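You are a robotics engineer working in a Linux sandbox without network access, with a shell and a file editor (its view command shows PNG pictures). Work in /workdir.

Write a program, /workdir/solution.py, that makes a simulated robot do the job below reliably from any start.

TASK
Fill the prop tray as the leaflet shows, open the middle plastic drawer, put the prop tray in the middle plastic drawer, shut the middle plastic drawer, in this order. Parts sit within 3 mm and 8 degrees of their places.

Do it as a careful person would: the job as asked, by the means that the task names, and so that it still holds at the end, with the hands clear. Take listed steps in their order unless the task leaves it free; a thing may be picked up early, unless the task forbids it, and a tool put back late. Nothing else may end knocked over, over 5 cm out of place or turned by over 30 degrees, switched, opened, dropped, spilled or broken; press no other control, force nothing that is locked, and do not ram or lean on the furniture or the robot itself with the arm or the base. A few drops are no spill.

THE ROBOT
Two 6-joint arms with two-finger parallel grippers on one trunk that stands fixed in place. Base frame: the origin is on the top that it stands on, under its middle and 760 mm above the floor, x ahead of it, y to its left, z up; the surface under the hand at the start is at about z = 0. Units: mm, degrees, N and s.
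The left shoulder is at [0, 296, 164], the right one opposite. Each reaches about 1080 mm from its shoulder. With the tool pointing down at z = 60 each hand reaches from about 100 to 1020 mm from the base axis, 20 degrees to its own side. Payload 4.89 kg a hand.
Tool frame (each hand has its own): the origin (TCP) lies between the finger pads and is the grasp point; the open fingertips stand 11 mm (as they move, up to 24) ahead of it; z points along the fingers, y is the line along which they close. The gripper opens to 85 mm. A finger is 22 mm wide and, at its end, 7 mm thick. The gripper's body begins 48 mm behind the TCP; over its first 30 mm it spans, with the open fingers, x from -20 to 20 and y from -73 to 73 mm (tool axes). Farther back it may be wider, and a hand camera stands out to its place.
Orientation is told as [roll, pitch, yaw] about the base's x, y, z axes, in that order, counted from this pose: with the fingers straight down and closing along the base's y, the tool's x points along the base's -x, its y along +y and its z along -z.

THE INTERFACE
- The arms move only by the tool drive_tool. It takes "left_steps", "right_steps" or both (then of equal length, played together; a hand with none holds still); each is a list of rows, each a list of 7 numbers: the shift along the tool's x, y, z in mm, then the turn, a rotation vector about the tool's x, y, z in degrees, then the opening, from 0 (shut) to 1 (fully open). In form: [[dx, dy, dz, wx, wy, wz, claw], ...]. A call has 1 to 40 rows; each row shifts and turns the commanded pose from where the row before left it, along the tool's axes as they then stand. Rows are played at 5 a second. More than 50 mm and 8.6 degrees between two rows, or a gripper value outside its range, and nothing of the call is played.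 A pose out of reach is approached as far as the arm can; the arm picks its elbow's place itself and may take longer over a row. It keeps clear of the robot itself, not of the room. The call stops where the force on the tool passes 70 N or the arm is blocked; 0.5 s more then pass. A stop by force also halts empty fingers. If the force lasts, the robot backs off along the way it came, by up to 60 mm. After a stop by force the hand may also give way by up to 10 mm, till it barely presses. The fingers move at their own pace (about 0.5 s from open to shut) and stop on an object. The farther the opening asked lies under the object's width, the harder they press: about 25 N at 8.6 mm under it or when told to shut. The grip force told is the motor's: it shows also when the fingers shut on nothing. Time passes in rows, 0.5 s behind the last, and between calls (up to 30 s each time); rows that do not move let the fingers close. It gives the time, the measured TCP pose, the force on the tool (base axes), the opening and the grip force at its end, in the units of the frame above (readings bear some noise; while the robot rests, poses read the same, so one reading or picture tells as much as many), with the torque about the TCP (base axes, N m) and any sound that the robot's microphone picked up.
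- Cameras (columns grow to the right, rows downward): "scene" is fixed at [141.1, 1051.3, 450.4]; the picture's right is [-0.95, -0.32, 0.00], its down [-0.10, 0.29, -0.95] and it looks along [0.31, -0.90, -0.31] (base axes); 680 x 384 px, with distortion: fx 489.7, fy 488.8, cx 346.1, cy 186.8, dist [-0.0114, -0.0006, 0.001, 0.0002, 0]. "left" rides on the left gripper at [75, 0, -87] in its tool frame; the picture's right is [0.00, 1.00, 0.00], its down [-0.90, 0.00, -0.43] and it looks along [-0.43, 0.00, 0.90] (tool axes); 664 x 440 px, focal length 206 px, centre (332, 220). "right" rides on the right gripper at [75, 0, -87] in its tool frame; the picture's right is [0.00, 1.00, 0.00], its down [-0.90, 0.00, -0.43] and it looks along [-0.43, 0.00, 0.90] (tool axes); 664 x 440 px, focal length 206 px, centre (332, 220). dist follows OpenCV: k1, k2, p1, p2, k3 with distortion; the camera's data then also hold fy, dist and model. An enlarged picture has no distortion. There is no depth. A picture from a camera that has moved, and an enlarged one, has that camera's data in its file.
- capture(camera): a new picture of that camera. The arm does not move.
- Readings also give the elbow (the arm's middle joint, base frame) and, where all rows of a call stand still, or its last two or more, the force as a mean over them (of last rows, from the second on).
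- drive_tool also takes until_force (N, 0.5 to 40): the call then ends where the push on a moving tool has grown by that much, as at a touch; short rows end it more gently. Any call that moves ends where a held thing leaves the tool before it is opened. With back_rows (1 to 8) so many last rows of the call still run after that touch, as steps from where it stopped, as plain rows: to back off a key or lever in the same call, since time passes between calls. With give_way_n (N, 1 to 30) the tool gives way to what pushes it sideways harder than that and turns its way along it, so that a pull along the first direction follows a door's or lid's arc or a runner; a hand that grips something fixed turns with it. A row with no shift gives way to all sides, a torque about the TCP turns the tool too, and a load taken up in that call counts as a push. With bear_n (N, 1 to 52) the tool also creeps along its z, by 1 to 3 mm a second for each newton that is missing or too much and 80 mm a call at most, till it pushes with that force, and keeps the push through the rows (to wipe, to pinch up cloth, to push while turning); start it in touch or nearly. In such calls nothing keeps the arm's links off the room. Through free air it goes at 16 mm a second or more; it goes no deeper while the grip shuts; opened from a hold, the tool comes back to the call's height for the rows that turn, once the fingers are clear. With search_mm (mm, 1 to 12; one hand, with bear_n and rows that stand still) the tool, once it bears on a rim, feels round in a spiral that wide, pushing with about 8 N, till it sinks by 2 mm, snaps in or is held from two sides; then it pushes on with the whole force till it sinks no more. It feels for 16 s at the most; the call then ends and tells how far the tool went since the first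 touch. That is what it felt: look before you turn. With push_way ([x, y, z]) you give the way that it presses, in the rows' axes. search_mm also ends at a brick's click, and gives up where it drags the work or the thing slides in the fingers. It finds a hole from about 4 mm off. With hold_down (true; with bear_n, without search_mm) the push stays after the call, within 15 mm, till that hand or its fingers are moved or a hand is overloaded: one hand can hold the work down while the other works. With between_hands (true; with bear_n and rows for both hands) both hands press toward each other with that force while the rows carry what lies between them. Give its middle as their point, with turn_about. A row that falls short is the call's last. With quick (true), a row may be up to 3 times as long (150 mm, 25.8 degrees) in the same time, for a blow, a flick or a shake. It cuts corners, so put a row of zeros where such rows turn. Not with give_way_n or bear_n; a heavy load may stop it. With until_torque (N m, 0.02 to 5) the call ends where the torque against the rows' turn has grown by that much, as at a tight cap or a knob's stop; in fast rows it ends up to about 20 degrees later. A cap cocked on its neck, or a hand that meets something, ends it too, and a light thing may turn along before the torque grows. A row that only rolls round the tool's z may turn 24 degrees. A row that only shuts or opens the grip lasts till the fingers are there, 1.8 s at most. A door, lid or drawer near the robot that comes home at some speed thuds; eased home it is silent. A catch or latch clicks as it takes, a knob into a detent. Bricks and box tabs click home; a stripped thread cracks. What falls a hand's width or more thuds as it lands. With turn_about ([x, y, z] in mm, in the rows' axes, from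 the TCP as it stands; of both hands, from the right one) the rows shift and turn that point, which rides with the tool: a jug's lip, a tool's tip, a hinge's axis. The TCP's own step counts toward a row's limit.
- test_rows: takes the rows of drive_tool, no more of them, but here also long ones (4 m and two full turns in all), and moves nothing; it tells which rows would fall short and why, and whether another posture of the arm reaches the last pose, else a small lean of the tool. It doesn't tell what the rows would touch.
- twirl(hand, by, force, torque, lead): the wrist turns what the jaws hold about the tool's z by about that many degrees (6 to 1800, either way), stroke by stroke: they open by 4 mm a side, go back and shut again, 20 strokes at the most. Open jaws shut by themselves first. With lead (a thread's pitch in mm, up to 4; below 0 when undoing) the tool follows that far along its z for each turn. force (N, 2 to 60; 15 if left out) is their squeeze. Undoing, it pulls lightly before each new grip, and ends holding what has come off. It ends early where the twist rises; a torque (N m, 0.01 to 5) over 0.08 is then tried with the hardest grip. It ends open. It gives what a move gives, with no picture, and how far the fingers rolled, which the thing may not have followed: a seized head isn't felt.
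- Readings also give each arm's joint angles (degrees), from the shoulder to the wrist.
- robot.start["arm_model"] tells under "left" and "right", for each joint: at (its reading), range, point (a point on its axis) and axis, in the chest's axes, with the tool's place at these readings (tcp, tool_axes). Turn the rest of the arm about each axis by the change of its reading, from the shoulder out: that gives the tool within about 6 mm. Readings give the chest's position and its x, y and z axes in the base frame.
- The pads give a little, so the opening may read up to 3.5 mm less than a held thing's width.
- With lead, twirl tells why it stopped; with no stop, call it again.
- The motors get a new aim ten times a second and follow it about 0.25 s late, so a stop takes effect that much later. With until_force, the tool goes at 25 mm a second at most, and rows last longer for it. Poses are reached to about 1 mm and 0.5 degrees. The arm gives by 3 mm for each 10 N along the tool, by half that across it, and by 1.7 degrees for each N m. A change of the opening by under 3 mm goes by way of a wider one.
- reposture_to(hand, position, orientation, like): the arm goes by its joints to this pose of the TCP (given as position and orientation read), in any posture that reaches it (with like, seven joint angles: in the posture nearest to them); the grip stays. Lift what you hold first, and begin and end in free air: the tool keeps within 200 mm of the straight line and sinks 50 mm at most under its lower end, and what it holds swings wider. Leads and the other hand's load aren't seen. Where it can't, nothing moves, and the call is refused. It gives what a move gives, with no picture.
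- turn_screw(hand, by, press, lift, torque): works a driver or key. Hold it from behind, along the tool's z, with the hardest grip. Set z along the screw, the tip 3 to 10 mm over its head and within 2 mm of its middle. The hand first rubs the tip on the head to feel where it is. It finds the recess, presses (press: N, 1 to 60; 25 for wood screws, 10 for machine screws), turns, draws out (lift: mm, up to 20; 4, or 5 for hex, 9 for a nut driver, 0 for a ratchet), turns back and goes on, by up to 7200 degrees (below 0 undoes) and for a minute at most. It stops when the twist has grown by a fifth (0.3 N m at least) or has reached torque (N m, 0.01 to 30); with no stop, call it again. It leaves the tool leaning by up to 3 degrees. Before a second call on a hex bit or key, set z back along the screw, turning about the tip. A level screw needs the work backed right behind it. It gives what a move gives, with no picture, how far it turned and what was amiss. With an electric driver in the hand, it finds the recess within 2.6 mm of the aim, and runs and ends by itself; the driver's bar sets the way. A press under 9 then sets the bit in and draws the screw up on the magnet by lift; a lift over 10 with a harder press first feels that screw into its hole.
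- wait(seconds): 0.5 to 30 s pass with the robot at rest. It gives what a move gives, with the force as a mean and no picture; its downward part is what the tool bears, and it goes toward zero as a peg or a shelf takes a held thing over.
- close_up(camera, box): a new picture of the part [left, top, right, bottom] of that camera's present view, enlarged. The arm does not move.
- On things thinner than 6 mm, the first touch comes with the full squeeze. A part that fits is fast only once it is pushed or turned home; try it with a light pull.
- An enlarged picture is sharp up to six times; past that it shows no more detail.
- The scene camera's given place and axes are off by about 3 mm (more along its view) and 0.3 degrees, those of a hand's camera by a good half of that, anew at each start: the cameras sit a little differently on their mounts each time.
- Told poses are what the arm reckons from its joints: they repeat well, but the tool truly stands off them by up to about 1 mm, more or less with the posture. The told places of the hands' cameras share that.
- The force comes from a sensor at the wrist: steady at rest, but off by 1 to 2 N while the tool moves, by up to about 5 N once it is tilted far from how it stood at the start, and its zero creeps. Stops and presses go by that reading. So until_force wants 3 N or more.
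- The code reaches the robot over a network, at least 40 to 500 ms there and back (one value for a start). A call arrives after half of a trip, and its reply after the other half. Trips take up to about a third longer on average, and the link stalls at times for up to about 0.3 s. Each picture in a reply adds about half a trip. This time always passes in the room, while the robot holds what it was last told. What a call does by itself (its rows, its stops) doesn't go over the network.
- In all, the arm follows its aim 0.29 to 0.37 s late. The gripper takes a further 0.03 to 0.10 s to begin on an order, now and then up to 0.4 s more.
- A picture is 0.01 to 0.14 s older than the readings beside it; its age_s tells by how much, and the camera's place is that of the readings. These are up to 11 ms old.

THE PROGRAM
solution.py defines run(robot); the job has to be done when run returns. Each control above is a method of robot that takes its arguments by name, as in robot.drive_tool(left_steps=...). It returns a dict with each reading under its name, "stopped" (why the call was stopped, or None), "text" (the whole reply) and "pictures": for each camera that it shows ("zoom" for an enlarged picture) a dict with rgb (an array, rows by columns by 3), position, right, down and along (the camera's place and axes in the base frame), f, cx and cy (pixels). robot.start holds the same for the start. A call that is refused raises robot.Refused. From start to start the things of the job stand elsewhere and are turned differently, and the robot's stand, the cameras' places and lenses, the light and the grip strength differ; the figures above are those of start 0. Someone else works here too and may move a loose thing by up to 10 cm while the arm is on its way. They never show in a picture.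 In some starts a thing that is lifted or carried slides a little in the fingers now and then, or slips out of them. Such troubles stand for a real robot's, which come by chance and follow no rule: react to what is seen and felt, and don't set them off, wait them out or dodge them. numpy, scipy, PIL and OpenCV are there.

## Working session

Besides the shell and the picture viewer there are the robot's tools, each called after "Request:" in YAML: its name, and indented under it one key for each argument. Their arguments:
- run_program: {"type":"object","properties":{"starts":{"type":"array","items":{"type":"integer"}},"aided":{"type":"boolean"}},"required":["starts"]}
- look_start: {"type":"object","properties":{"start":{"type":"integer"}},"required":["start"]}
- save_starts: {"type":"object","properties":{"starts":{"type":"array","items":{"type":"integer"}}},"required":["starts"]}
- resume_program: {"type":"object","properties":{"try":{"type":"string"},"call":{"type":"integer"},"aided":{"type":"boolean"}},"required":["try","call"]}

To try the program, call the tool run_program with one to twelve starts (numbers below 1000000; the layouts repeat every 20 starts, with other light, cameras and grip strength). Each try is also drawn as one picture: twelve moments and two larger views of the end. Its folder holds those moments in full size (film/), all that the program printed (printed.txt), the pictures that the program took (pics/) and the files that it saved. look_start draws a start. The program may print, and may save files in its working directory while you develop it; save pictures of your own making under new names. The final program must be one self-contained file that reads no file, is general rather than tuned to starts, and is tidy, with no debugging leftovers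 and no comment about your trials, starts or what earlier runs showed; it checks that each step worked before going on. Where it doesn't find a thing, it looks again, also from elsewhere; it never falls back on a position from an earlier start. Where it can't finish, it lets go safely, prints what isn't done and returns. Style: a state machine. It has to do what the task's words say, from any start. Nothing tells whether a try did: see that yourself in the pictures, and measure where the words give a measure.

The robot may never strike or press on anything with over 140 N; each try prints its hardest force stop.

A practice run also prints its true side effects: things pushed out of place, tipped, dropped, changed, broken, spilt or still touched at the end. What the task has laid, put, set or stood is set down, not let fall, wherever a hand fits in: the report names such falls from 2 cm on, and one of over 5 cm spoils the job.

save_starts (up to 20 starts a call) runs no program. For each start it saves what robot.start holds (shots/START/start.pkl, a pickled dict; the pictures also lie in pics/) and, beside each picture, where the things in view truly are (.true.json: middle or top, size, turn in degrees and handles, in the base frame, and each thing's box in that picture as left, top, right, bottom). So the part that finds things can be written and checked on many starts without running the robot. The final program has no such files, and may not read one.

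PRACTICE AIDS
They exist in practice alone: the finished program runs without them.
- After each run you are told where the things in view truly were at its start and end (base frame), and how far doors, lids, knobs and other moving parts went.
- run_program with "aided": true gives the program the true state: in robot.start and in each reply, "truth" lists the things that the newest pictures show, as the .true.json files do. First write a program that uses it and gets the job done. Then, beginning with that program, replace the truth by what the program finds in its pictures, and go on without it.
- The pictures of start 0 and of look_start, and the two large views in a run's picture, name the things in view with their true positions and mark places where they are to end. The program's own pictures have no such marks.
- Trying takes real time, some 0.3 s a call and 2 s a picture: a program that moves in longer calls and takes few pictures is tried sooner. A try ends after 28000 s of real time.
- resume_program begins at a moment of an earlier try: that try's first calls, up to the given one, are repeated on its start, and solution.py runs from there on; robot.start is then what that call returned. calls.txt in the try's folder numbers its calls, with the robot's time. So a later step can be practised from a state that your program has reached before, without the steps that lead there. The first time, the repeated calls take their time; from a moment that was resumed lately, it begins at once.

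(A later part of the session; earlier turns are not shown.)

```bash
cd /workdir; cat > summ.py <<'E'
import json,pickle,sys
for s in range(20):
    d=pickle.load(open(f'shots/{s}/start.pkl','rb'))
    print('==',s,d['left_position'],d['left_orientation'],d['right_position'],d['right_orientation'], d['pictures']['scene']['position'])
    t=json.load(open(f'shots/{s}/pics/000_scene.true.json'))
    for x in t['things']:
        print('   ',x['name'],x.get('centre',x.get('top')),x.get('size'),x.get('yaw'),x.get('tilt',''),x.get('handles',''),x.get('axis',''))
E
python3 summ.py; python3 -c "
import pickle
d=pickle.load(open('shots/0/start.pkl','rb'))
for k,v in d.items():
    if k!='pictures': print(k,':',v)
for k,v in d['pictures'].items(): print(k,{a:(b if a!='rgb' else (b.shape,b.dtype)) for a,b in v.items()})
"
```

```text
== 0 [560.0, 30.7, 371.2] [0.0, 0.0, 0.0] [472.0, -396.1, 333.2] [-0.1, 0.0, 0.0] [ 141.1 1051.3  450.4]
    prop tray [292.0, 22.0, 28.0] [212.0, 176.0, 56.0] 170.0 0 [[269.0, 26.0, 45.0]] 
    long divider [484.0, 82.0, 22.0] [123.0, 3.0, 20.0] -101.0 0  
    long divider [528.0, 73.0, 22.0] [123.0, 3.0, 20.0] -101.0 0  
    short divider [573.0, 64.0, 22.0] [77.0, 3.0, 20.0] -101.0 0  
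    toy carrot [343.0, -284.0, 20.0] [114.0, 40.0, 40.0] -3.0 0  
    toy eggplant [344.0, -191.0, 16.0] [91.0, 32.0, 31.0] 114.0 0  
    toy pepper [609.0, -140.0, 22.0] [102.0, 45.0, 45.0] -140.0 0  
    toy lemon [268.0, -372.0, 25.0] [70.0, 51.0, 51.0] -7.0 0  
    flat wooden bar [591.0, -305.0, 8.0] [62.0, 32.0, 15.0] -85.0 0  
    coffee pod [404.0, -492.0, 22.0] [46.0, 46.0, 44.0] 163.0 0  
    toy carrot [283.0, 416.0, 20.0] [114.0, 40.0, 40.0] -27.0 0  
    toy eggplant [247.0, 270.0, 16.0] [91.0, 32.0, 31.0] 145.0 0  
    toy lemon [358.0, 247.0, 25.0] [70.0, 51.0, 51.0] 162.0 0  
    coffee pod [423.0, 375.0, 22.0] [46.0, 46.0, 44.0] -47.0 0  
    middle plastic drawer [729.0, -578.0, 136.0] None None  [[655.0, -426.0, 183.0]] [-0.44, 0.9, 0.0]
    middle plastic drawer inside [708.0, -535.0, 122.0] [216.0, 184.0] -154.0   
== 1 [384.6, -55.5, 341.1] [0.0, 0.0, 0.0] [406.6, -439.4, 325.4] [0.0, 0.0, 0.0] [122.2 916.3 607.2]
    prop tray [268.0, -95.0, 28.0] [212.0, 176.0, 56.0] -82.0 0 [[271.0, -118.0, 45.0]] 
    long divider [429.0, -43.0, 22.0] [123.0, 3.0, 20.0] -89.0 0  
    long divider [474.0, -42.0, 22.0] [123.0, 3.0, 20.0] -89.0 0  
    short divider [519.0, -42.0, 22.0] [77.0, 3.0, 20.0] -89.0 0  
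    toy carrot [269.0, -419.0, 20.0] [114.0, 40.0, 40.0] -13.0 0  
    toy eggplant [318.0, -262.0, 16.0] [91.0, 32.0, 31.0] 171.0 0  
    toy pepper [569.0, -395.0, 22.0] [102.0, 45.0, 45.0] -123.0 0  
    toy lemon [253.0, -513.0, 25.0] [70.0, 51.0, 51.0] 116.0 0  
    flat wooden bar [545.0, -282.0, 8.0] [62.0, 32.0, 15.0] -92.0 0  
    coffee pod [473.0, -625.0, 22.0] [46.0, 46.0, 44.0] 22.0 0  
    toy carrot [399.0, 117.0, 20.0] [114.0, 40.0, 40.0] -159.0 0  
    toy eggplant [397.0, 241.0, 16.0] [91.0, 32.0, 31.0] -52.0 0  
    toy lemon [293.0, 241.0, 25.0] [70.0, 51.0, 51.0] 95.0 0  
    coffee pod [283.0, 84.0, 22.0] [46.0, 46.0, 44.0] -30.0 0  
    middle plastic drawer [732.0, -601.0, 136.0] None None  [[595.0, -501.0, 183.0]] [-0.81, 0.59, 0.0]
    middle plastic drawer inside [694.0, -573.0, 122.0] [216.0, 184.0] -126.0   
== 2 [556.6, 68.9, 333.3] [0.0, 0.0, 0.0] [560.6, -559.7, 342.5] [-0.1, -0.1, 0.1] [-92.  -14.1 850.5]
    prop tray [187.0, 19.0, 28.0] [212.0, 176.0, 56.0] -80.0 0 [[191.0, -4.0, 45.0]] 
    long divider [368.0, 54.0, 22.0] [123.0, 3.0, 20.0] -75.0 0  
    long divider [412.0, 65.0, 22.0] [123.0, 3.0, 20.0] -75.0 0  
    short divider [455.0, 77.0, 22.0] [77.0, 3.0, 20.0] -75.0 0  
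    toy carrot [256.0, -271.0, 20.0] [114.0, 40.0, 40.0] -48.0 0  
    toy eggplant [210.0, -177.0, 16.0] [91.0, 32.0, 31.0] -4.0 0  
    toy pepper [532.0, -287.0, 22.0] [102.0, 45.0, 45.0] -82.0 0  
    toy lemon [346.0, -481.0, 25.0] [70.0, 51.0, 51.0] -105.0 0  
    flat wooden bar [563.0, 71.0, 8.0] [62.0, 32.0, 15.0] -108.0 0  
    toy carrot [294.0, 235.0, 20.0] [114.0, 40.0, 40.0] -105.0 0  
    toy eggplant [160.0, 238.0, 16.0] [91.0, 32.0, 31.0] -45.0 0  
    toy lemon [240.0, 417.0, 25.0] [70.0, 51.0, 51.0] 20.0 0  
    coffee pod [405.0, 296.0, 22.0] [46.0, 46.0, 44.0] -125.0 0  
    middle plastic drawer [674.0, -430.0, 136.0] None None  [[547.0, -317.0, 183.0]] [-0.75, 0.66, 0.0]
    top plastic drawer [674.0, -430.0, 216.0] None None  [[547.0, -317.0, 264.0]] [-0.75, 0.66, 0.0]
    small plastic cabinet [677.0, -432.0, 158.0] [270.0, 322.0, 257.0] -131.0 0  
== 3 [553.7, -91.1, 330.2] [0.0, 0.0, 0.0] [407.9, -628.8, 376.9] [0.0, 0.0, 0.0] [-1017.2  1262.6  1569.4]
    prop tray [290.0, -40.0, 28.0] [212.0, 176.0, 56.0] -172.0 0 [[267.0, -43.0, 45.0]] 
    long divider [476.0, 4.0, 22.0] [123.0, 3.0, 20.0] -92.0 0  
    long divider [521.0, 3.0, 22.0] [123.0, 3.0, 20.0] -92.0 0  
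    short divider [566.0, 1.0, 22.0] [77.0, 3.0, 20.0] -92.0 0  
    toy carrot [287.0, -344.0, 20.0] [114.0, 40.0, 40.0] -53.0 0  
    toy eggplant [254.0, -237.0, 16.0] [91.0, 32.0, 31.0] -161.0 0  
    toy pepper [346.0, -478.0, 22.0] [102.0, 45.0, 45.0] 112.0 0  
    toy lemon [485.0, -510.0, 25.0] [70.0, 51.0, 51.0] 107.0 0  
    flat wooden bar [390.0, -192.0, 8.0] [62.0, 32.0, 15.0] 115.0 0  
    coffee pod [609.0, -222.0, 22.0] [46.0, 46.0, 44.0] 42.0 0  
    toy carrot [443.0, 194.0, 20.0] [114.0, 40.0, 40.0] 25.0 0  
    toy eggplant [312.0, 186.0, 16.0] [91.0, 32.0, 31.0] -134.0 0  
    toy lemon [385.0, 394.0, 25.0] [70.0, 51.0, 51.0] -149.0 0  
    coffee pod [436.0, 283.0, 22.0] [46.0, 46.0, 44.0] 87.0 0  
    middle plastic drawer [765.0, -529.0, 136.0] None None  [[622.0, -437.0, 183.0]] [-0.84, 0.54, 0.0]
    middle plastic drawer inside [725.0, -503.0, 122.0] [216.0, 184.0] -123.0   
== 4 [474.5, -18.8, 406.3] [0.0, 0.0, 0.0] [452.2, -483.4, 403.5] [0.0, 0.0, 0.0] [  7.9 888.2 821.8]
    prop tray [251.0, -42.0, 28.0] [212.0, 176.0, 56.0] 49.0 0 [[267.0, -24.0, 45.0]] 
    long divider [490.0, 76.0, 22.0] [123.0, 3.0, 20.0] -89.0 0  
    long divider [535.0, 77.0, 22.0] [123.0, 3.0, 20.0] -89.0 0  
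    short divider [580.0, 77.0, 22.0] [77.0, 3.0, 20.0] -89.0 0  
    toy carrot [342.0, -403.0, 20.0] [114.0, 40.0, 40.0] 13.0 0  
    toy eggplant [354.0, -282.0, 16.0] [91.0, 32.0, 31.0] -104.0 0  
    toy pepper [681.0, -215.0, 22.0] [102.0, 45.0, 45.0] -8.0 0  
    toy lemon [464.0, -501.0, 25.0] [70.0, 51.0, 51.0] 91.0 0  
    flat wooden bar [709.0, -39.0, 8.0] [62.0, 32.0, 15.0] 177.0 0  
    coffee pod [520.0, -402.0, 22.0] [46.0, 46.0, 44.0] 60.0 0  
    toy carrot [265.0, 459.0, 20.0] [114.0, 40.0, 40.0] -73.0 0  
    toy eggplant [402.0, 378.0, 16.0] [91.0, 32.0, 31.0] 54.0 0  
    toy lemon [390.0, 194.0, 25.0] [70.0, 51.0, 51.0] -87.0 0  
    coffee pod [533.0, 248.0, 22.0] [46.0, 46.0, 44.0] -126.0 0  
    middle plastic drawer [804.0, -499.0, 136.0] None None  [[664.0, -403.0, 183.0]] [-0.82, 0.57, 0.0]
    middle plastic drawer inside [765.0, -472.0, 122.0] [216.0, 184.0] -124.0   
== 5 [558.3, 54.3, 339.3] [0.0, 0.0, 0.0] [546.3, -575.8, 359.2] [-0.1, -0.2, 0.1] [228.5 876.3 921.2]
    prop tray [277.0, -7.0, 28.0] [212.0, 176.0, 56.0] -132.0 0 [[262.0, -24.0, 45.0]] 
    long divider [458.0, 51.0, 22.0] [123.0, 3.0, 20.0] -86.0 0  
    long divider [503.0, 54.0, 22.0] [123.0, 3.0, 20.0] -86.0 0  
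    short divider [548.0, 57.0, 22.0] [77.0, 3.0, 20.0] -86.0 0  
    toy carrot [319.0, -376.0, 20.0] [114.0, 40.0, 40.0] -4.0 0  
    toy eggplant [253.0, -190.0, 16.0] [91.0, 32.0, 31.0] -16.0 0  
    toy pepper [584.0, -317.0, 22.0] [102.0, 45.0, 45.0] -93.0 0  
    toy lemon [444.0, -429.0, 25.0] [70.0, 51.0, 51.0] -179.0 0  
    flat wooden bar [581.0, -182.0, 8.0] [62.0, 32.0, 15.0] -86.0 0  
    coffee pod [372.0, -261.0, 22.0] [46.0, 46.0, 44.0] 126.0 0  
    toy carrot [361.0, 299.0, 20.0] [114.0, 40.0, 40.0] 104.0 0  
    toy eggplant [468.0, 225.0, 16.0] [91.0, 32.0, 31.0] 57.0 0  
    toy lemon [400.0, 493.0, 25.0] [70.0, 51.0, 51.0] -75.0 0  
    coffee pod [248.0, 382.0, 22.0] [46.0, 46.0, 44.0] -36.0 0  
    middle plastic drawer [748.0, -438.0, 136.0] None None  [[616.0, -330.0, 183.0]] [-0.77, 0.63, 0.0]
    top plastic drawer [748.0, -438.0, 216.0] None None  [[616.0, -330.0, 264.0]] [-0.77, 0.63, 0.0]
== 6 [554.5, 86.0, 317.1] [0.0, 0.0, 0.0] [556.9, -459.2, 403.5] [0.0, 0.0, 0.0] [-547.9 1458.   977.4]
    prop tray [251.0, 74.0, 28.0] [212.0, 176.0, 56.0] -57.0 0 [[264.0, 55.0, 45.0]] 
    long divider [454.0, 66.0, 22.0] [123.0, 3.0, 20.0] -75.0 0  
    long divider [498.0, 77.0, 22.0] [123.0, 3.0, 20.0] -75.0 0  
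    short divider [541.0, 89.0, 22.0] [77.0, 3.0, 20.0] -75.0 0  
    toy carrot [248.0, -282.0, 20.0] [114.0, 40.0, 40.0] 98.0 0  
    toy eggplant [353.0, -167.0, 16.0] [91.0, 32.0, 31.0] -57.0 0  
    toy pepper [579.0, -305.0, 22.0] [102.0, 45.0, 45.0] -106.0 0  
    toy lemon [375.0, -400.0, 25.0] [70.0, 51.0, 51.0] 46.0 0  
    flat wooden bar [643.0, -147.0, 8.0] [62.0, 32.0, 15.0] -76.0 0  
    coffee pod [575.0, -134.0, 22.0] [46.0, 46.0, 44.0] -2.0 0  
    toy carrot [241.0, 316.0, 20.0] [114.0, 40.0, 40.0] -75.0 0  
    toy eggplant [448.0, 324.0, 16.0] [91.0, 32.0, 31.0] -94.0 0  
    toy lemon [329.0, 294.0, 25.0] [70.0, 51.0, 51.0] -102.0 0  
    coffee pod [303.0, 447.0, 22.0] [46.0, 46.0, 44.0] 101.0 0  
    middle plastic drawer [807.0, -458.0, 136.0] None None  [[740.0, -302.0, 183.0]] [-0.4, 0.92, 0.0]
    middle plastic drawer inside [788.0, -414.0, 122.0] [216.0, 184.0] -157.0   
== 7 [556.4, 68.9, 380.9] [0.0, 0.0, 0.0] [604.8, -330.7, 364.1] [0.0, 0.0, 0.0] [ 146.3 1020.4  603.2]
    prop tray [313.0, 56.0, 28.0] [212.0, 176.0, 56.0] 16.0 0 [[336.0, 62.0, 45.0]] 
    long divider [480.0, 65.0, 22.0] [123.0, 3.0, 20.0] -90.0 0  
    long divider [525.0, 65.0, 22.0] [123.0, 3.0, 20.0] -90.0 0  
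    short divider [570.0, 65.0, 22.0] [77.0, 3.0, 20.0] -90.0 0  
    toy carrot [330.0, -389.0, 20.0] [114.0, 40.0, 40.0] -48.0 0  
    toy eggplant [249.0, -205.0, 16.0] [91.0, 32.0, 31.0] 171.0 0  
    toy pepper [603.0, -158.0, 22.0] [102.0, 45.0, 45.0] 144.0 0  
    toy lemon [321.0, -528.0, 25.0] [70.0, 51.0, 51.0] 107.0 0  
    flat wooden bar [658.0, 125.0, 8.0] [62.0, 32.0, 15.0] 45.0 0  
    coffee pod [497.0, -488.0, 22.0] [46.0, 46.0, 44.0] 30.0 0  
    toy carrot [413.0, 462.0, 20.0] [114.0, 40.0, 40.0] -176.0 0  
    toy eggplant [305.0, 203.0, 16.0] [91.0, 32.0, 31.0] 1.0 0  
    toy lemon [297.0, 401.0, 25.0] [70.0, 51.0, 51.0] -75.0 0  
    coffee pod [483.0, 391.0, 22.0] [46.0, 46.0, 44.0] -165.0 0  
    middle plastic drawer [810.0, -465.0, 136.0] None None  [[744.0, -309.0, 183.0]] [-0.39, 0.92, 0.0]
    middle plastic drawer inside [792.0, -421.0, 122.0] [216.0, 184.0] -157.0   
== 8 [555.9, 75.0, 333.2] [0.0, 0.0, 0.0] [457.2, -456.1, 329.4] [0.0, 0.0, -0.1] [-113.7  947.9  523.8]
    prop tray [300.0, 5.0, 28.0] [212.0, 176.0, 56.0] -114.0 0 [[291.0, -16.0, 45.0]] 
    long divider [473.0, 50.0, 22.0] [123.0, 3.0, 20.0] -91.0 0  
    long divider [518.0, 49.0, 22.0] [123.0, 3.0, 20.0] -91.0 0  
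    short divider [563.0, 48.0, 22.0] [77.0, 3.0, 20.0] -91.0 0  
    toy carrot [381.0, -276.0, 20.0] [114.0, 40.0, 40.0] -20.0 0  
    toy eggplant [259.0, -252.0, 16.0] [91.0, 32.0, 31.0] 91.0 0  
    toy pepper [631.0, -277.0, 22.0] [102.0, 45.0, 45.0] -107.0 0  
    toy lemon [249.0, -355.0, 25.0] [70.0, 51.0, 51.0] 139.0 0  
    flat wooden bar [587.0, -166.0, 8.0] [62.0, 32.0, 15.0] -14.0 0  
    coffee pod [458.0, -413.0, 22.0] [46.0, 46.0, 44.0] 67.0 0  
    toy carrot [420.0, 297.0, 20.0] [114.0, 40.0, 40.0] 179.0 0  
    toy eggplant [390.0, 201.0, 16.0] [91.0, 32.0, 31.0] -162.0 0  
    toy lemon [445.0, 411.0, 25.0] [70.0, 51.0, 51.0] 14.0 0  
    coffee pod [317.0, 340.0, 22.0] [46.0, 46.0, 44.0] -112.0 0  
    middle plastic drawer [747.0, -453.0, 136.0] None None  [[665.0, -304.0, 183.0]] [-0.48, 0.88, 0.0]
    middle plastic drawer inside [724.0, -411.0, 122.0] [216.0, 184.0] -151.0   
== 9 [560.0, -35.6, 350.6] [0.0, 0.0, 0.0] [479.2, -616.2, 378.5] [0.0, 0.0, -0.1] [213.6 966.3 687.1]
    prop tray [288.0, -20.0, 28.0] [212.0, 176.0, 56.0] -20.0 0 [[309.0, -28.0, 45.0]] 
    long divider [460.0, 32.0, 22.0] [123.0, 3.0, 20.0] -92.0 0  
    long divider [505.0, 31.0, 22.0] [123.0, 3.0, 20.0] -92.0 0  
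    short divider [550.0, 30.0, 22.0] [77.0, 3.0, 20.0] -92.0 0  
    toy carrot [368.0, -301.0, 20.0] [114.0, 40.0, 40.0] -104.0 0  
    toy eggplant [256.0, -417.0, 16.0] [91.0, 32.0, 31.0] -71.0 0  
    toy pepper [539.0, -465.0, 22.0] [102.0, 45.0, 45.0] 90.0 0  
    toy lemon [405.0, -497.0, 25.0] [70.0, 51.0, 51.0] -129.0 0  
    flat wooden bar [628.0, -182.0, 8.0] [62.0, 32.0, 15.0] 42.0 0  
    coffee pod [678.0, -267.0, 22.0] [46.0, 46.0, 44.0] 176.0 0  
    toy carrot [525.0, 209.0, 20.0] [114.0, 40.0, 40.0] 15.0 0  
    toy eggplant [268.0, 212.0, 16.0] [91.0, 32.0, 31.0] 86.0 0  
    toy lemon [489.0, 342.0, 25.0] [70.0, 51.0, 51.0] -142.0 0  
    coffee pod [352.0, 146.0, 22.0] [46.0, 46.0, 44.0] -105.0 0  
    middle plastic drawer [803.0, -537.0, 136.0] None None  [[692.0, -409.0, 183.0]] [-0.65, 0.76, 0.0]
    middle plastic drawer inside [771.0, -501.0, 122.0] [216.0, 184.0] -139.0   
== 10 [558.5, 56.0, 363.6] [0.0, 0.0, 0.0] [443.2, -344.0, 371.1] [0.0, -0.1, 0.0] [169.1 904.1 814.2]
    prop tray [302.0, -11.0, 28.0] [212.0, 176.0, 56.0] 80.0 0 [[306.0, 12.0, 45.0]] 
    long divider [450.0, 14.0, 22.0] [123.0, 3.0, 20.0] -88.0 0  
    long divider [495.0, 15.0, 22.0] [123.0, 3.0, 20.0] -88.0 0  
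    short divider [540.0, 16.0, 22.0] [77.0, 3.0, 20.0] -88.0 0  
    toy carrot [378.0, -548.0, 20.0] [114.0, 40.0, 40.0] 7.0 0  
    toy eggplant [377.0, -227.0, 16.0] [91.0, 32.0, 31.0] 148.0 0  
    toy pepper [606.0, -292.0, 22.0] [102.0, 45.0, 45.0] -115.0 0  
    toy lemon [511.0, -558.0, 25.0] [70.0, 51.0, 51.0] -157.0 0  
    flat wooden bar [704.0, -5.0, 8.0] [62.0, 32.0, 15.0] -13.0 0  
    coffee pod [468.0, -428.0, 22.0] [46.0, 46.0, 44.0] 100.0 0  
    toy carrot [388.0, 189.0, 20.0] [114.0, 40.0, 40.0] 101.0 0  
    toy eggplant [489.0, 183.0, 16.0] [91.0, 32.0, 31.0] 18.0 0  
    toy lemon [278.0, 196.0, 25.0] [70.0, 51.0, 51.0] 99.0 0  
    coffee pod [300.0, 378.0, 22.0] [46.0, 46.0, 44.0] -159.0 0  
    middle plastic drawer [795.0, -481.0, 136.0] None None  [[694.0, -344.0, 183.0]] [-0.59, 0.8, 0.0]
    middle plastic drawer inside [767.0, -442.0, 122.0] [216.0, 184.0] -144.0   
== 11 [558.1, 53.9, 385.3] [0.0, 0.0, 0.0] [469.6, -477.4, 408.8] [0.0, 0.1, 0.0] [ -60.1  829.  1380.1]
    prop tray [279.0, -20.0, 28.0] [212.0, 176.0, 56.0] -92.0 0 [[278.0, -43.0, 45.0]] 
    long divider [478.0, 64.0, 22.0] [123.0, 3.0, 20.0] -96.0 0  
    long divider [523.0, 60.0, 22.0] [123.0, 3.0, 20.0] -96.0 0  
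    short divider [568.0, 55.0, 22.0] [77.0, 3.0, 20.0] -96.0 0  
    toy carrot [254.0, -210.0, 20.0] [114.0, 40.0, 40.0] -7.0 0  
    toy eggplant [246.0, -356.0, 16.0] [91.0, 32.0, 31.0] 76.0 0  
    toy pepper [601.0, -340.0, 22.0] [102.0, 45.0, 45.0] -109.0 0  
    toy lemon [335.0, -407.0, 25.0] [70.0, 51.0, 51.0] 142.0 0  
    flat wooden bar [691.0, -332.0, 8.0] [62.0, 32.0, 15.0] 40.0 0  
    coffee pod [528.0, -510.0, 22.0] [46.0, 46.0, 44.0] -25.0 0  
    toy carrot [457.0, 193.0, 20.0] [114.0, 40.0, 40.0] 168.0 0  
    toy eggplant [310.0, 168.0, 16.0] [91.0, 32.0, 31.0] 111.0 0  
    toy lemon [471.0, 348.0, 25.0] [70.0, 51.0, 51.0] -174.0 0  
    coffee pod [247.0, 280.0, 22.0] [46.0, 46.0, 44.0] 103.0 0  
    middle plastic drawer [787.0, -511.0, 136.0] None None  [[698.0, -367.0, 183.0]] [-0.53, 0.85, 0.0]
    middle plastic drawer inside [762.0, -470.0, 122.0] [216.0, 184.0] -148.0   
== 12 [474.4, -21.7, 395.2] [0.0, -0.1, 0.0] [397.7, -539.4, 343.0] [0.0, 0.0, 0.0] [-55.4 904.8 628.2]
    prop tray [203.0, -91.0, 28.0] [212.0, 176.0, 56.0] -132.0 0 [[188.0, -108.0, 45.0]] 
    long divider [435.0, -10.0, 22.0] [123.0, 3.0, 20.0] -91.0 0  
    long divider [480.0, -11.0, 22.0] [123.0, 3.0, 20.0] -91.0 0  
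    short divider [525.0, -11.0, 22.0] [77.0, 3.0, 20.0] -91.0 0  
    toy carrot [296.0, -373.0, 20.0] [114.0, 40.0, 40.0] -12.0 0  
    toy eggplant [214.0, -474.0, 16.0] [91.0, 32.0, 31.0] 57.0 0  
    toy pepper [537.0, -382.0, 22.0] [102.0, 45.0, 45.0] -110.0 0  
    toy lemon [472.0, -570.0, 25.0] [70.0, 51.0, 51.0] 34.0 0  
    flat wooden bar [649.0, -392.0, 8.0] [62.0, 32.0, 15.0] 5.0 0  
    coffee pod [342.0, -480.0, 22.0] [46.0, 46.0, 44.0] -53.0 0  
    toy carrot [217.0, 200.0, 20.0] [114.0, 40.0, 40.0] -159.0 0  
    toy eggplant [425.0, 295.0, 16.0] [91.0, 32.0, 31.0] -176.0 0  
    toy lemon [295.0, 299.0, 25.0] [70.0, 51.0, 51.0] 64.0 0  
    coffee pod [418.0, 129.0, 22.0] [46.0, 46.0, 44.0] 89.0 0  
    middle plastic drawer [741.0, -487.0, 136.0] None None  [[608.0, -382.0, 183.0]] [-0.78, 0.62, 0.0]
    middle plastic drawer inside [704.0, -457.0, 122.0] [216.0, 184.0] -128.0   
== 13 [559.6, 46.8, 321.4] [0.0, 0.0, 0.0] [543.7, -581.5, 316.1] [0.0, -0.1, -0.1] [ 149.2  596.7 1171.4]
    prop tray [292.0, 12.0, 28.0] [212.0, 176.0, 56.0] -77.0 0 [[297.0, -10.0, 45.0]] 
    long divider [457.0, 72.0, 22.0] [123.0, 3.0, 20.0] -88.0 0  
    long divider [502.0, 73.0, 22.0] [123.0, 3.0, 20.0] -88.0 0  
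    short divider [547.0, 74.0, 22.0] [77.0, 3.0, 20.0] -88.0 0  
    toy carrot [251.0, -402.0, 20.0] [114.0, 40.0, 40.0] -12.0 0  
    toy eggplant [269.0, -196.0, 16.0] [91.0, 32.0, 31.0] -11.0 0  
    toy pepper [584.0, -301.0, 22.0] [102.0, 45.0, 45.0] -95.0 0  
    toy lemon [355.0, -452.0, 25.0] [70.0, 51.0, 51.0] 92.0 0  
    flat wooden bar [677.0, -235.0, 8.0] [62.0, 32.0, 15.0] -135.0 0  
    coffee pod [476.0, -522.0, 22.0] [46.0, 46.0, 44.0] 102.0 0  
    toy carrot [469.0, 357.0, 20.0] [114.0, 40.0, 40.0] -172.0 0  
    toy eggplant [272.0, 220.0, 16.0] [91.0, 32.0, 31.0] 24.0 0  
    toy lemon [375.0, 500.0, 25.0] [70.0, 51.0, 51.0] -32.0 0  
    coffee pod [353.0, 318.0, 22.0] [46.0, 46.0, 44.0] 66.0 0  
    middle plastic drawer [721.0, -554.0, 136.0] None None  [[657.0, -396.0, 183.0]] [-0.37, 0.93, 0.0]
    middle plastic drawer inside [703.0, -509.0, 122.0] [216.0, 184.0] -158.0   
== 14 [560.7, 17.6, 352.3] [0.0, 0.0, 0.0] [402.3, -543.1, 377.0] [0.1, 0.0, -0.1] [  71.3 -323.7 1277.6]
    prop tray [252.0, -18.0, 28.0] [212.0, 176.0, 56.0] 37.0 0 [[271.0, -4.0, 45.0]] 
    long divider [460.0, 81.0, 22.0] [123.0, 3.0, 20.0] -109.0 0  
    long divider [503.0, 67.0, 22.0] [123.0, 3.0, 20.0] -109.0 0  
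    short divider [545.0, 52.0, 22.0] [77.0, 3.0, 20.0] -109.0 0  
    toy carrot [356.0, -426.0, 20.0] [114.0, 40.0, 40.0] 81.0 0  
    toy eggplant [252.0, -226.0, 16.0] [91.0, 32.0, 31.0] -159.0 0  
    toy pepper [614.0, -199.0, 22.0] [102.0, 45.0, 45.0] 149.0 0  
    toy lemon [446.0, -481.0, 25.0] [70.0, 51.0, 51.0] 31.0 0  
    flat wooden bar [574.0, -368.0, 8.0] [62.0, 32.0, 15.0] -54.0 0  
    coffee pod [320.0, -312.0, 22.0] [46.0, 46.0, 44.0] 152.0 0  
    toy carrot [327.0, 330.0, 20.0] [114.0, 40.0, 40.0] 115.0 0  
    toy eggplant [261.0, 205.0, 16.0] [91.0, 32.0, 31.0] 134.0 0  
    toy lemon [475.0, 216.0, 25.0] [70.0, 51.0, 51.0] -150.0 0  
    coffee pod [408.0, 370.0, 22.0] [46.0, 46.0, 44.0] -3.0 0  
    middle plastic drawer [802.0, -483.0, 136.0] None None  [[657.0, -394.0, 183.0]] [-0.85, 0.52, 0.0]
    middle plastic drawer inside [761.0, -458.0, 122.0] [216.0, 184.0] -122.0   
== 15 [387.9, -22.6, 357.4] [0.0, 0.1, 0.0] [477.1, -543.6, 340.2] [0.0, 0.0, 0.0] [-219.7  837.1  559.1]
    prop tray [290.0, 10.0, 28.0] [212.0, 176.0, 56.0] -90.0 0 [[290.0, -13.0, 45.0]] 
    long divider [417.0, 61.0, 22.0] [123.0, 3.0, 20.0] -89.0 0  
    long divider [462.0, 62.0, 22.0] [123.0, 3.0, 20.0] -89.0 0  
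    short divider [507.0, 62.0, 22.0] [77.0, 3.0, 20.0] -89.0 0  
    toy carrot [322.0, -243.0, 20.0] [114.0, 40.0, 40.0] 65.0 0  
    toy eggplant [213.0, -154.0, 16.0] [91.0, 32.0, 31.0] 157.0 0  
    toy pepper [440.0, -419.0, 22.0] [102.0, 45.0, 45.0] 160.0 0  
    toy lemon [315.0, -402.0, 25.0] [70.0, 51.0, 51.0] 54.0 0  
    flat wooden bar [556.0, -168.0, 8.0] [62.0, 32.0, 15.0] 164.0 0  
    coffee pod [198.0, -329.0, 22.0] [46.0, 46.0, 44.0] -122.0 0  
    toy carrot [407.0, 267.0, 20.0] [114.0, 40.0, 40.0] 176.0 0  
    toy eggplant [239.0, 177.0, 16.0] [91.0, 32.0, 31.0] -132.0 0  
    toy lemon [282.0, 315.0, 25.0] [70.0, 51.0, 51.0] -87.0 0  
    coffee pod [372.0, 471.0, 22.0] [46.0, 46.0, 44.0] 112.0 0  
    middle plastic drawer [756.0, -485.0, 136.0] None None  [[649.0, -354.0, 183.0]] [-0.63, 0.77, 0.0]
    middle plastic drawer inside [726.0, -448.0, 122.0] [216.0, 184.0] -141.0   
== 16 [560.8, 20.1, 316.9] [0.0, 0.0, 0.0] [483.1, -560.7, 366.4] [0.0, -0.1, -0.1] [  93.3  104.7 1332.1]
    prop tray [273.0, 33.0, 28.0] [212.0, 176.0, 56.0] 112.0 0 [[265.0, 54.0, 45.0]] 
    long divider [464.0, 71.0, 22.0] [123.0, 3.0, 20.0] -86.0 0  
    long divider [509.0, 74.0, 22.0] [123.0, 3.0, 20.0] -86.0 0  
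    short divider [553.0, 76.0, 22.0] [77.0, 3.0, 20.0] -86.0 0  
    toy carrot [265.0, -420.0, 20.0] [114.0, 40.0, 40.0] -137.0 0  
    toy eggplant [287.0, -186.0, 16.0] [91.0, 32.0, 31.0] 161.0 0  
    toy pepper [586.0, -343.0, 22.0] [102.0, 45.0, 45.0] -88.0 0  
    toy lemon [399.0, -413.0, 25.0] [70.0, 51.0, 51.0] 51.0 0  
    flat wooden bar [369.0, -309.0, 8.0] [62.0, 32.0, 15.0] -3.0 0  
    coffee pod [506.0, -486.0, 22.0] [46.0, 46.0, 44.0] -95.0 0  
    toy carrot [296.0, 332.0, 20.0] [114.0, 40.0, 40.0] -31.0 0  
    toy eggplant [512.0, 222.0, 16.0] [91.0, 32.0, 31.0] -176.0 0  
    toy lemon [454.0, 319.0, 25.0] [70.0, 51.0, 51.0] 70.0 0  
    coffee pod [514.0, 443.0, 22.0] [46.0, 46.0, 44.0] -161.0 0  
    middle plastic drawer [778.0, -523.0, 136.0] None None  [[690.0, -377.0, 183.0]] [-0.51, 0.86, 0.0]
    middle plastic drawer inside [753.0, -482.0, 122.0] [216.0, 184.0] -149.0   
== 17 [472.4, -45.2, 392.5] [0.0, 0.0, 0.0] [526.9, -568.6, 345.8] [0.0, -0.1, 0.0] [234.9 940.1 882.4]
    prop tray [289.0, -6.0, 28.0] [212.0, 176.0, 56.0] -89.0 0 [[289.0, -29.0, 45.0]] 
    long divider [456.0, 67.0, 22.0] [123.0, 3.0, 20.0] -94.0 0  
    long divider [501.0, 64.0, 22.0] [123.0, 3.0, 20.0] -94.0 0  
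    short divider [546.0, 61.0, 22.0] [77.0, 3.0, 20.0] -94.0 0  
    toy carrot [449.0, -479.0, 20.0] [114.0, 40.0, 40.0] -148.0 0  
    toy eggplant [350.0, -237.0, 16.0] [91.0, 32.0, 31.0] -10.0 0  
    toy pepper [618.0, -384.0, 22.0] [102.0, 45.0, 45.0] -102.0 0  
    toy lemon [268.0, -470.0, 25.0] [70.0, 51.0, 51.0] 69.0 0  
    flat wooden bar [666.0, -233.0, 8.0] [62.0, 32.0, 15.0] 29.0 0  
    coffee pod [489.0, -50.0, 22.0] [46.0, 46.0, 44.0] -86.0 0  
    toy carrot [305.0, 205.0, 20.0] [114.0, 40.0, 40.0] -168.0 0  
    toy eggplant [473.0, 297.0, 16.0] [91.0, 32.0, 31.0] 37.0 0  
    toy lemon [344.0, 436.0, 25.0] [70.0, 51.0, 51.0] 165.0 0  
    coffee pod [329.0, 344.0, 22.0] [46.0, 46.0, 44.0] 102.0 0  
    middle plastic drawer [802.0, -501.0, 136.0] None None  [[671.0, -393.0, 183.0]] [-0.77, 0.64, 0.0]
    middle plastic drawer inside [765.0, -471.0, 122.0] [216.0, 184.0] -130.0   
== 18 [460.6, 115.0, 416.0] [-0.1, -0.1, 0.0] [556.2, -356.1, 367.0] [0.2, -0.2, -0.2] [ 18.4 815.8 861. ]
    prop tray [291.0, 43.0, 28.0] [212.0, 176.0, 56.0] 162.0 0 [[269.0, 50.0, 45.0]] 
    long divider [463.0, 77.0, 22.0] [123.0, 3.0, 20.0] -88.0 0  
    long divider [508.0, 78.0, 22.0] [123.0, 3.0, 20.0] -88.0 0  
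    short divider [553.0, 80.0, 22.0] [77.0, 3.0, 20.0] -88.0 0  
    toy carrot [350.0, -237.0, 20.0] [114.0, 40.0, 40.0] -166.0 0  
    toy eggplant [242.0, -142.0, 16.0] [91.0, 32.0, 31.0] -37.0 0  
    toy pepper [587.0, -242.0, 22.0] [102.0, 45.0, 45.0] -90.0 0  
    toy lemon [333.0, -425.0, 25.0] [70.0, 51.0, 51.0] -75.0 0  
    flat wooden bar [724.0, 12.0, 8.0] [62.0, 32.0, 15.0] -2.0 0  
    coffee pod [466.0, -393.0, 22.0] [46.0, 46.0, 44.0] -166.0 0  
    toy carrot [527.0, 243.0, 20.0] [114.0, 40.0, 40.0] 96.0 0  
    toy eggplant [306.0, 319.0, 16.0] [91.0, 32.0, 31.0] 155.0 0  
    toy lemon [377.0, 411.0, 25.0] [70.0, 51.0, 51.0] 16.0 0  
    coffee pod [414.0, 331.0, 22.0] [46.0, 46.0, 44.0] -154.0 0  
    middle plastic drawer [795.0, -506.0, 136.0] None None  [[701.0, -364.0, 183.0]] [-0.55, 0.83, 0.0]
    middle plastic drawer inside [768.0, -466.0, 122.0] [216.0, 184.0] -146.0   
== 19 [560.7, 26.3, 341.4] [0.0, 0.0, 0.0] [536.7, -553.9, 323.7] [0.0, 0.0, 0.0] [  65.6 1012.4  391.2]
    prop tray [313.0, -57.0, 28.0] [212.0, 176.0, 56.0] -5.0 0 [[336.0, -59.0, 45.0]] 
    long divider [478.0, 26.0, 22.0] [123.0, 3.0, 20.0] -93.0 0  
    long divider [523.0, 23.0, 22.0] [123.0, 3.0, 20.0] -93.0 0  
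    short divider [568.0, 20.0, 22.0] [77.0, 3.0, 20.0] -93.0 0  
    toy carrot [428.0, -470.0, 20.0] [114.0, 40.0, 40.0] -2.0 0  
    toy eggplant [304.0, -347.0, 16.0] [91.0, 32.0, 31.0] -23.0 0  
    toy pepper [659.0, -359.0, 22.0] [102.0, 45.0, 45.0] -139.0 0  
    toy lemon [319.0, -483.0, 25.0] [70.0, 51.0, 51.0] 102.0 0  
    flat wooden bar [708.0, 66.0, 8.0] [62.0, 32.0, 15.0] -112.0 0  
    coffee pod [587.0, -232.0, 22.0] [46.0, 46.0, 44.0] 86.0 0  
    toy carrot [424.0, 256.0, 20.0] [114.0, 40.0, 40.0] 64.0 0  
    toy eggplant [458.0, 141.0, 16.0] [91.0, 32.0, 31.0] 167.0 0  
    toy lemon [343.0, 131.0, 25.0] [70.0, 51.0, 51.0] -87.0 0  
    coffee pod [248.0, 116.0, 22.0] [46.0, 46.0, 44.0] -10.0 0  
    middle plastic drawer [795.0, -528.0, 136.0] None None  [[691.0, -395.0, 183.0]] [-0.62, 0.79, 0.0]
    middle plastic drawer inside [766.0, -491.0, 122.0] [216.0, 184.0] -142.0   
stopped : None
text : time_s: 0.0
left_position: [560.0, 30.7, 371.2]
left_orientation: [0.0, 0.0, 0.0]
left_contact_force: [0.0, 0.0, 0.0]
left_wrist_torque: [0.0, 0.0, 0.0]
left_finger_gap: 85.3
left_grasp_force: 0.0
left_joint angles: [25.7, 17.8, 0.0, 65.7, 83.5, 90.0, 25.6]
left_elbow: [174.0, 357.0, 569.0]
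right_position: [472.0, -396.1, 333.2]
right_orientation: [-0.1, 0.0, 0.0]
right_contact_force: [0.0, 0.0, 0.0]
right_wrist_torque: [0.0, 0.0, 0.0]
right_finger_gap: 85.3
right_grasp_force: 0.0
right_joint angles: [-15.5, -13.9, 0.0, 104.1, 90.3, 90.1, -15.5]
right_elbow: [-36.2, -386.0, 576.9]
chest position: [0.0, -0.2, 164.1]
chest axes: [[1.0, -0.0002, 0.0], [0.0002, 1.0, 0.0], [0.0, 0.0, 1.0]]
time_s : 0.0
left_position : [560.0, 30.7, 371.2]
left_orientation : [0.0, 0.0, 0.0]
left_contact_force : [0.0, 0.0, 0.0]
left_wrist_torque : [0.0, 0.0, 0.0]
left_finger_gap : 85.3
left_grasp_force : 0.0
left_joint angles : [25.7, 17.8, 0.0, 65.7, 83.5, 90.0, 25.6]
left_elbow : [174.0, 357.0, 569.0]
right_position : [472.0, -396.1, 333.2]
right_orientation : [-0.1, 0.0, 0.0]
right_contact_force : [0.0, 0.0, 0.0]
right_wrist_torque : [0.0, 0.0, 0.0]
right_finger_gap : 85.3
right_grasp_force : 0.0
right_joint angles : [-15.5, -13.9, 0.0, 104.1, 90.3, 90.1, -15.5]
right_elbow : [-36.2, -386.0, 576.9]
chest position : [0.0, -0.2, 164.1]
chest axes : [[1.0, -0.0002, 0.0], [0.0002, 1.0, 0.0], [0.0, 0.0, 1.0]]
arm_model : {'left': {'at': [25.66, 17.77, 0.0, 65.7, 83.5, 89.96, 25.64], 'range': [[-170.0, 170.0], [-95.0, 112.0], [0.0, 0.0], [2.0, 164.0], [-66.0, 273.0], [-170.0, 170.0], [-175.0, 175.0]], 'point': [[60.0, 420.0, 0.0], [0.2, 295.6, 0.0], [0.2, 295.6, 0.0], [173.9, 357.5, 404.8], [524.9, 188.9, 449.4], [469.9, 74.4, 449.4], [560.1, 31.0, 349.4]], 'axis': [[0.0, 0.0, -1.0], [0.433, 0.9014, 0.0], [0.0, 0.0, 0.0], [0.433, 0.9014, 0.0], [-0.433, -0.9014, 0.0], [0.9014, -0.433, 0.0006], [-0.0002, 0.0009, 1.0]], 'slides': [False, False, False, False, False, False, False], 'tcp': [560.1, 30.9, 207.4], 'tool_axes': [[-1.0, 0.0004, -0.0002], [0.0004, 1.0, -0.0009], [0.0002, -0.0009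, -1.0]]}, 'right': {'at': [-15.5, -13.86, 0.0, 104.12, 90.32, 90.13, -15.51], 'range': [[-170.0, 170.0], [-95.0, 112.0], [0.0, 0.0], [2.0, 164.0], [-66.0, 273.0], [-170.0, 170.0], [-175.0, 175.0]], 'point': [[60.0, -420.0, 0.0], [96.9, -287.0, 0.0], [96.9, -287.0, 0.0], [-36.2, -386.0, 412.7], [341.5, -490.8, 410.9], [375.4, -368.4, 410.9], [471.8, -395.4, 311.0]], 'axis': [[0.0, 0.0, 1.0], [0.2673, 0.9636, 0.0], [0.0, 0.0, 0.0], [0.2673, 0.9636, 0.0], [-0.2673, -0.9636, 0.0], [-0.9636, 0.2673, -0.0011], [0.0005, -0.0025, -1.0]], 'slides': [False, False, False, False, False, False, False], 'tcp': [471.9, -395.8, 168.9], 'tool_axes': [[-1.0, -0.0001, -0.0005], [-0.0001, 1.0, -0.0025], [0.0005, -0.0025, -1.0]]}}
scene {'position': array([ 141.1, 1051.3,  450.4]), 'right': array([-0.9465, -0.3228,  0.    ]), 'down': array([-0.0988,  0.2895, -0.9521]), 'along': array([ 0.3074, -0.9011, -0.3059]), 'f': 489.7, 'cx': 346.1, 'cy': 186.8, 'fy': 488.8, 'dist': array([-0.0114, -0.0006,  0.001 ,  0.0002,  0.    ]), 'model': 'radial', 'age_s': 0.096, 'rgb': ((384, 680, 3), dtype('uint8'))}
right {'position': array([ 396.2, -395.4,  420.4]), 'right': array([ 7.0e-04,  1.0e+00, -1.8e-03]), 'down': array([9.021e-01, 2.000e-04, 4.315e-01]), 'along': array([ 0.4315, -0.0019, -0.9021]), 'f': 206.0, 'cx': 332.0, 'cy': 220.0, 'age_s': 0.111, 'rgb': ((440, 664, 3), dtype('uint8'))}
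left {'position': array([485. ,  30.6, 459.2]), 'right': array([ 1.e-03,  1.e+00, -1.e-04]), 'down': array([ 9.023e-01, -9.000e-04,  4.311e-01]), 'along': array([ 4.311e-01, -5.000e-04, -9.023e-01]), 'f': 206.0, 'cx': 332.0, 'cy': 220.0, 'age_s': 0.102, 'rgb': ((440, 664, 3), dtype('uint8'))}
```

```bash
cd /workdir; mkdir -p v; python3 -c "
from PIL import Image
for k in range(4):
    W=Image.new('RGB',(680+664*2,440*5))
    for i in range(5):
        s=k*5+i
        W.paste(Image.open(f'shots/{s}/pics/000_scene.png'),(0,440*i))
        W.paste(Image.open(f'shots/{s}/pics/000_right.png'),(680,440*i))
        W.paste(Image.open(f'shots/{s}/pics/000_left.png'),(680+664,440*i))
    W.save(f'v/m{k}.png')
"
```

```text
(no output)
```

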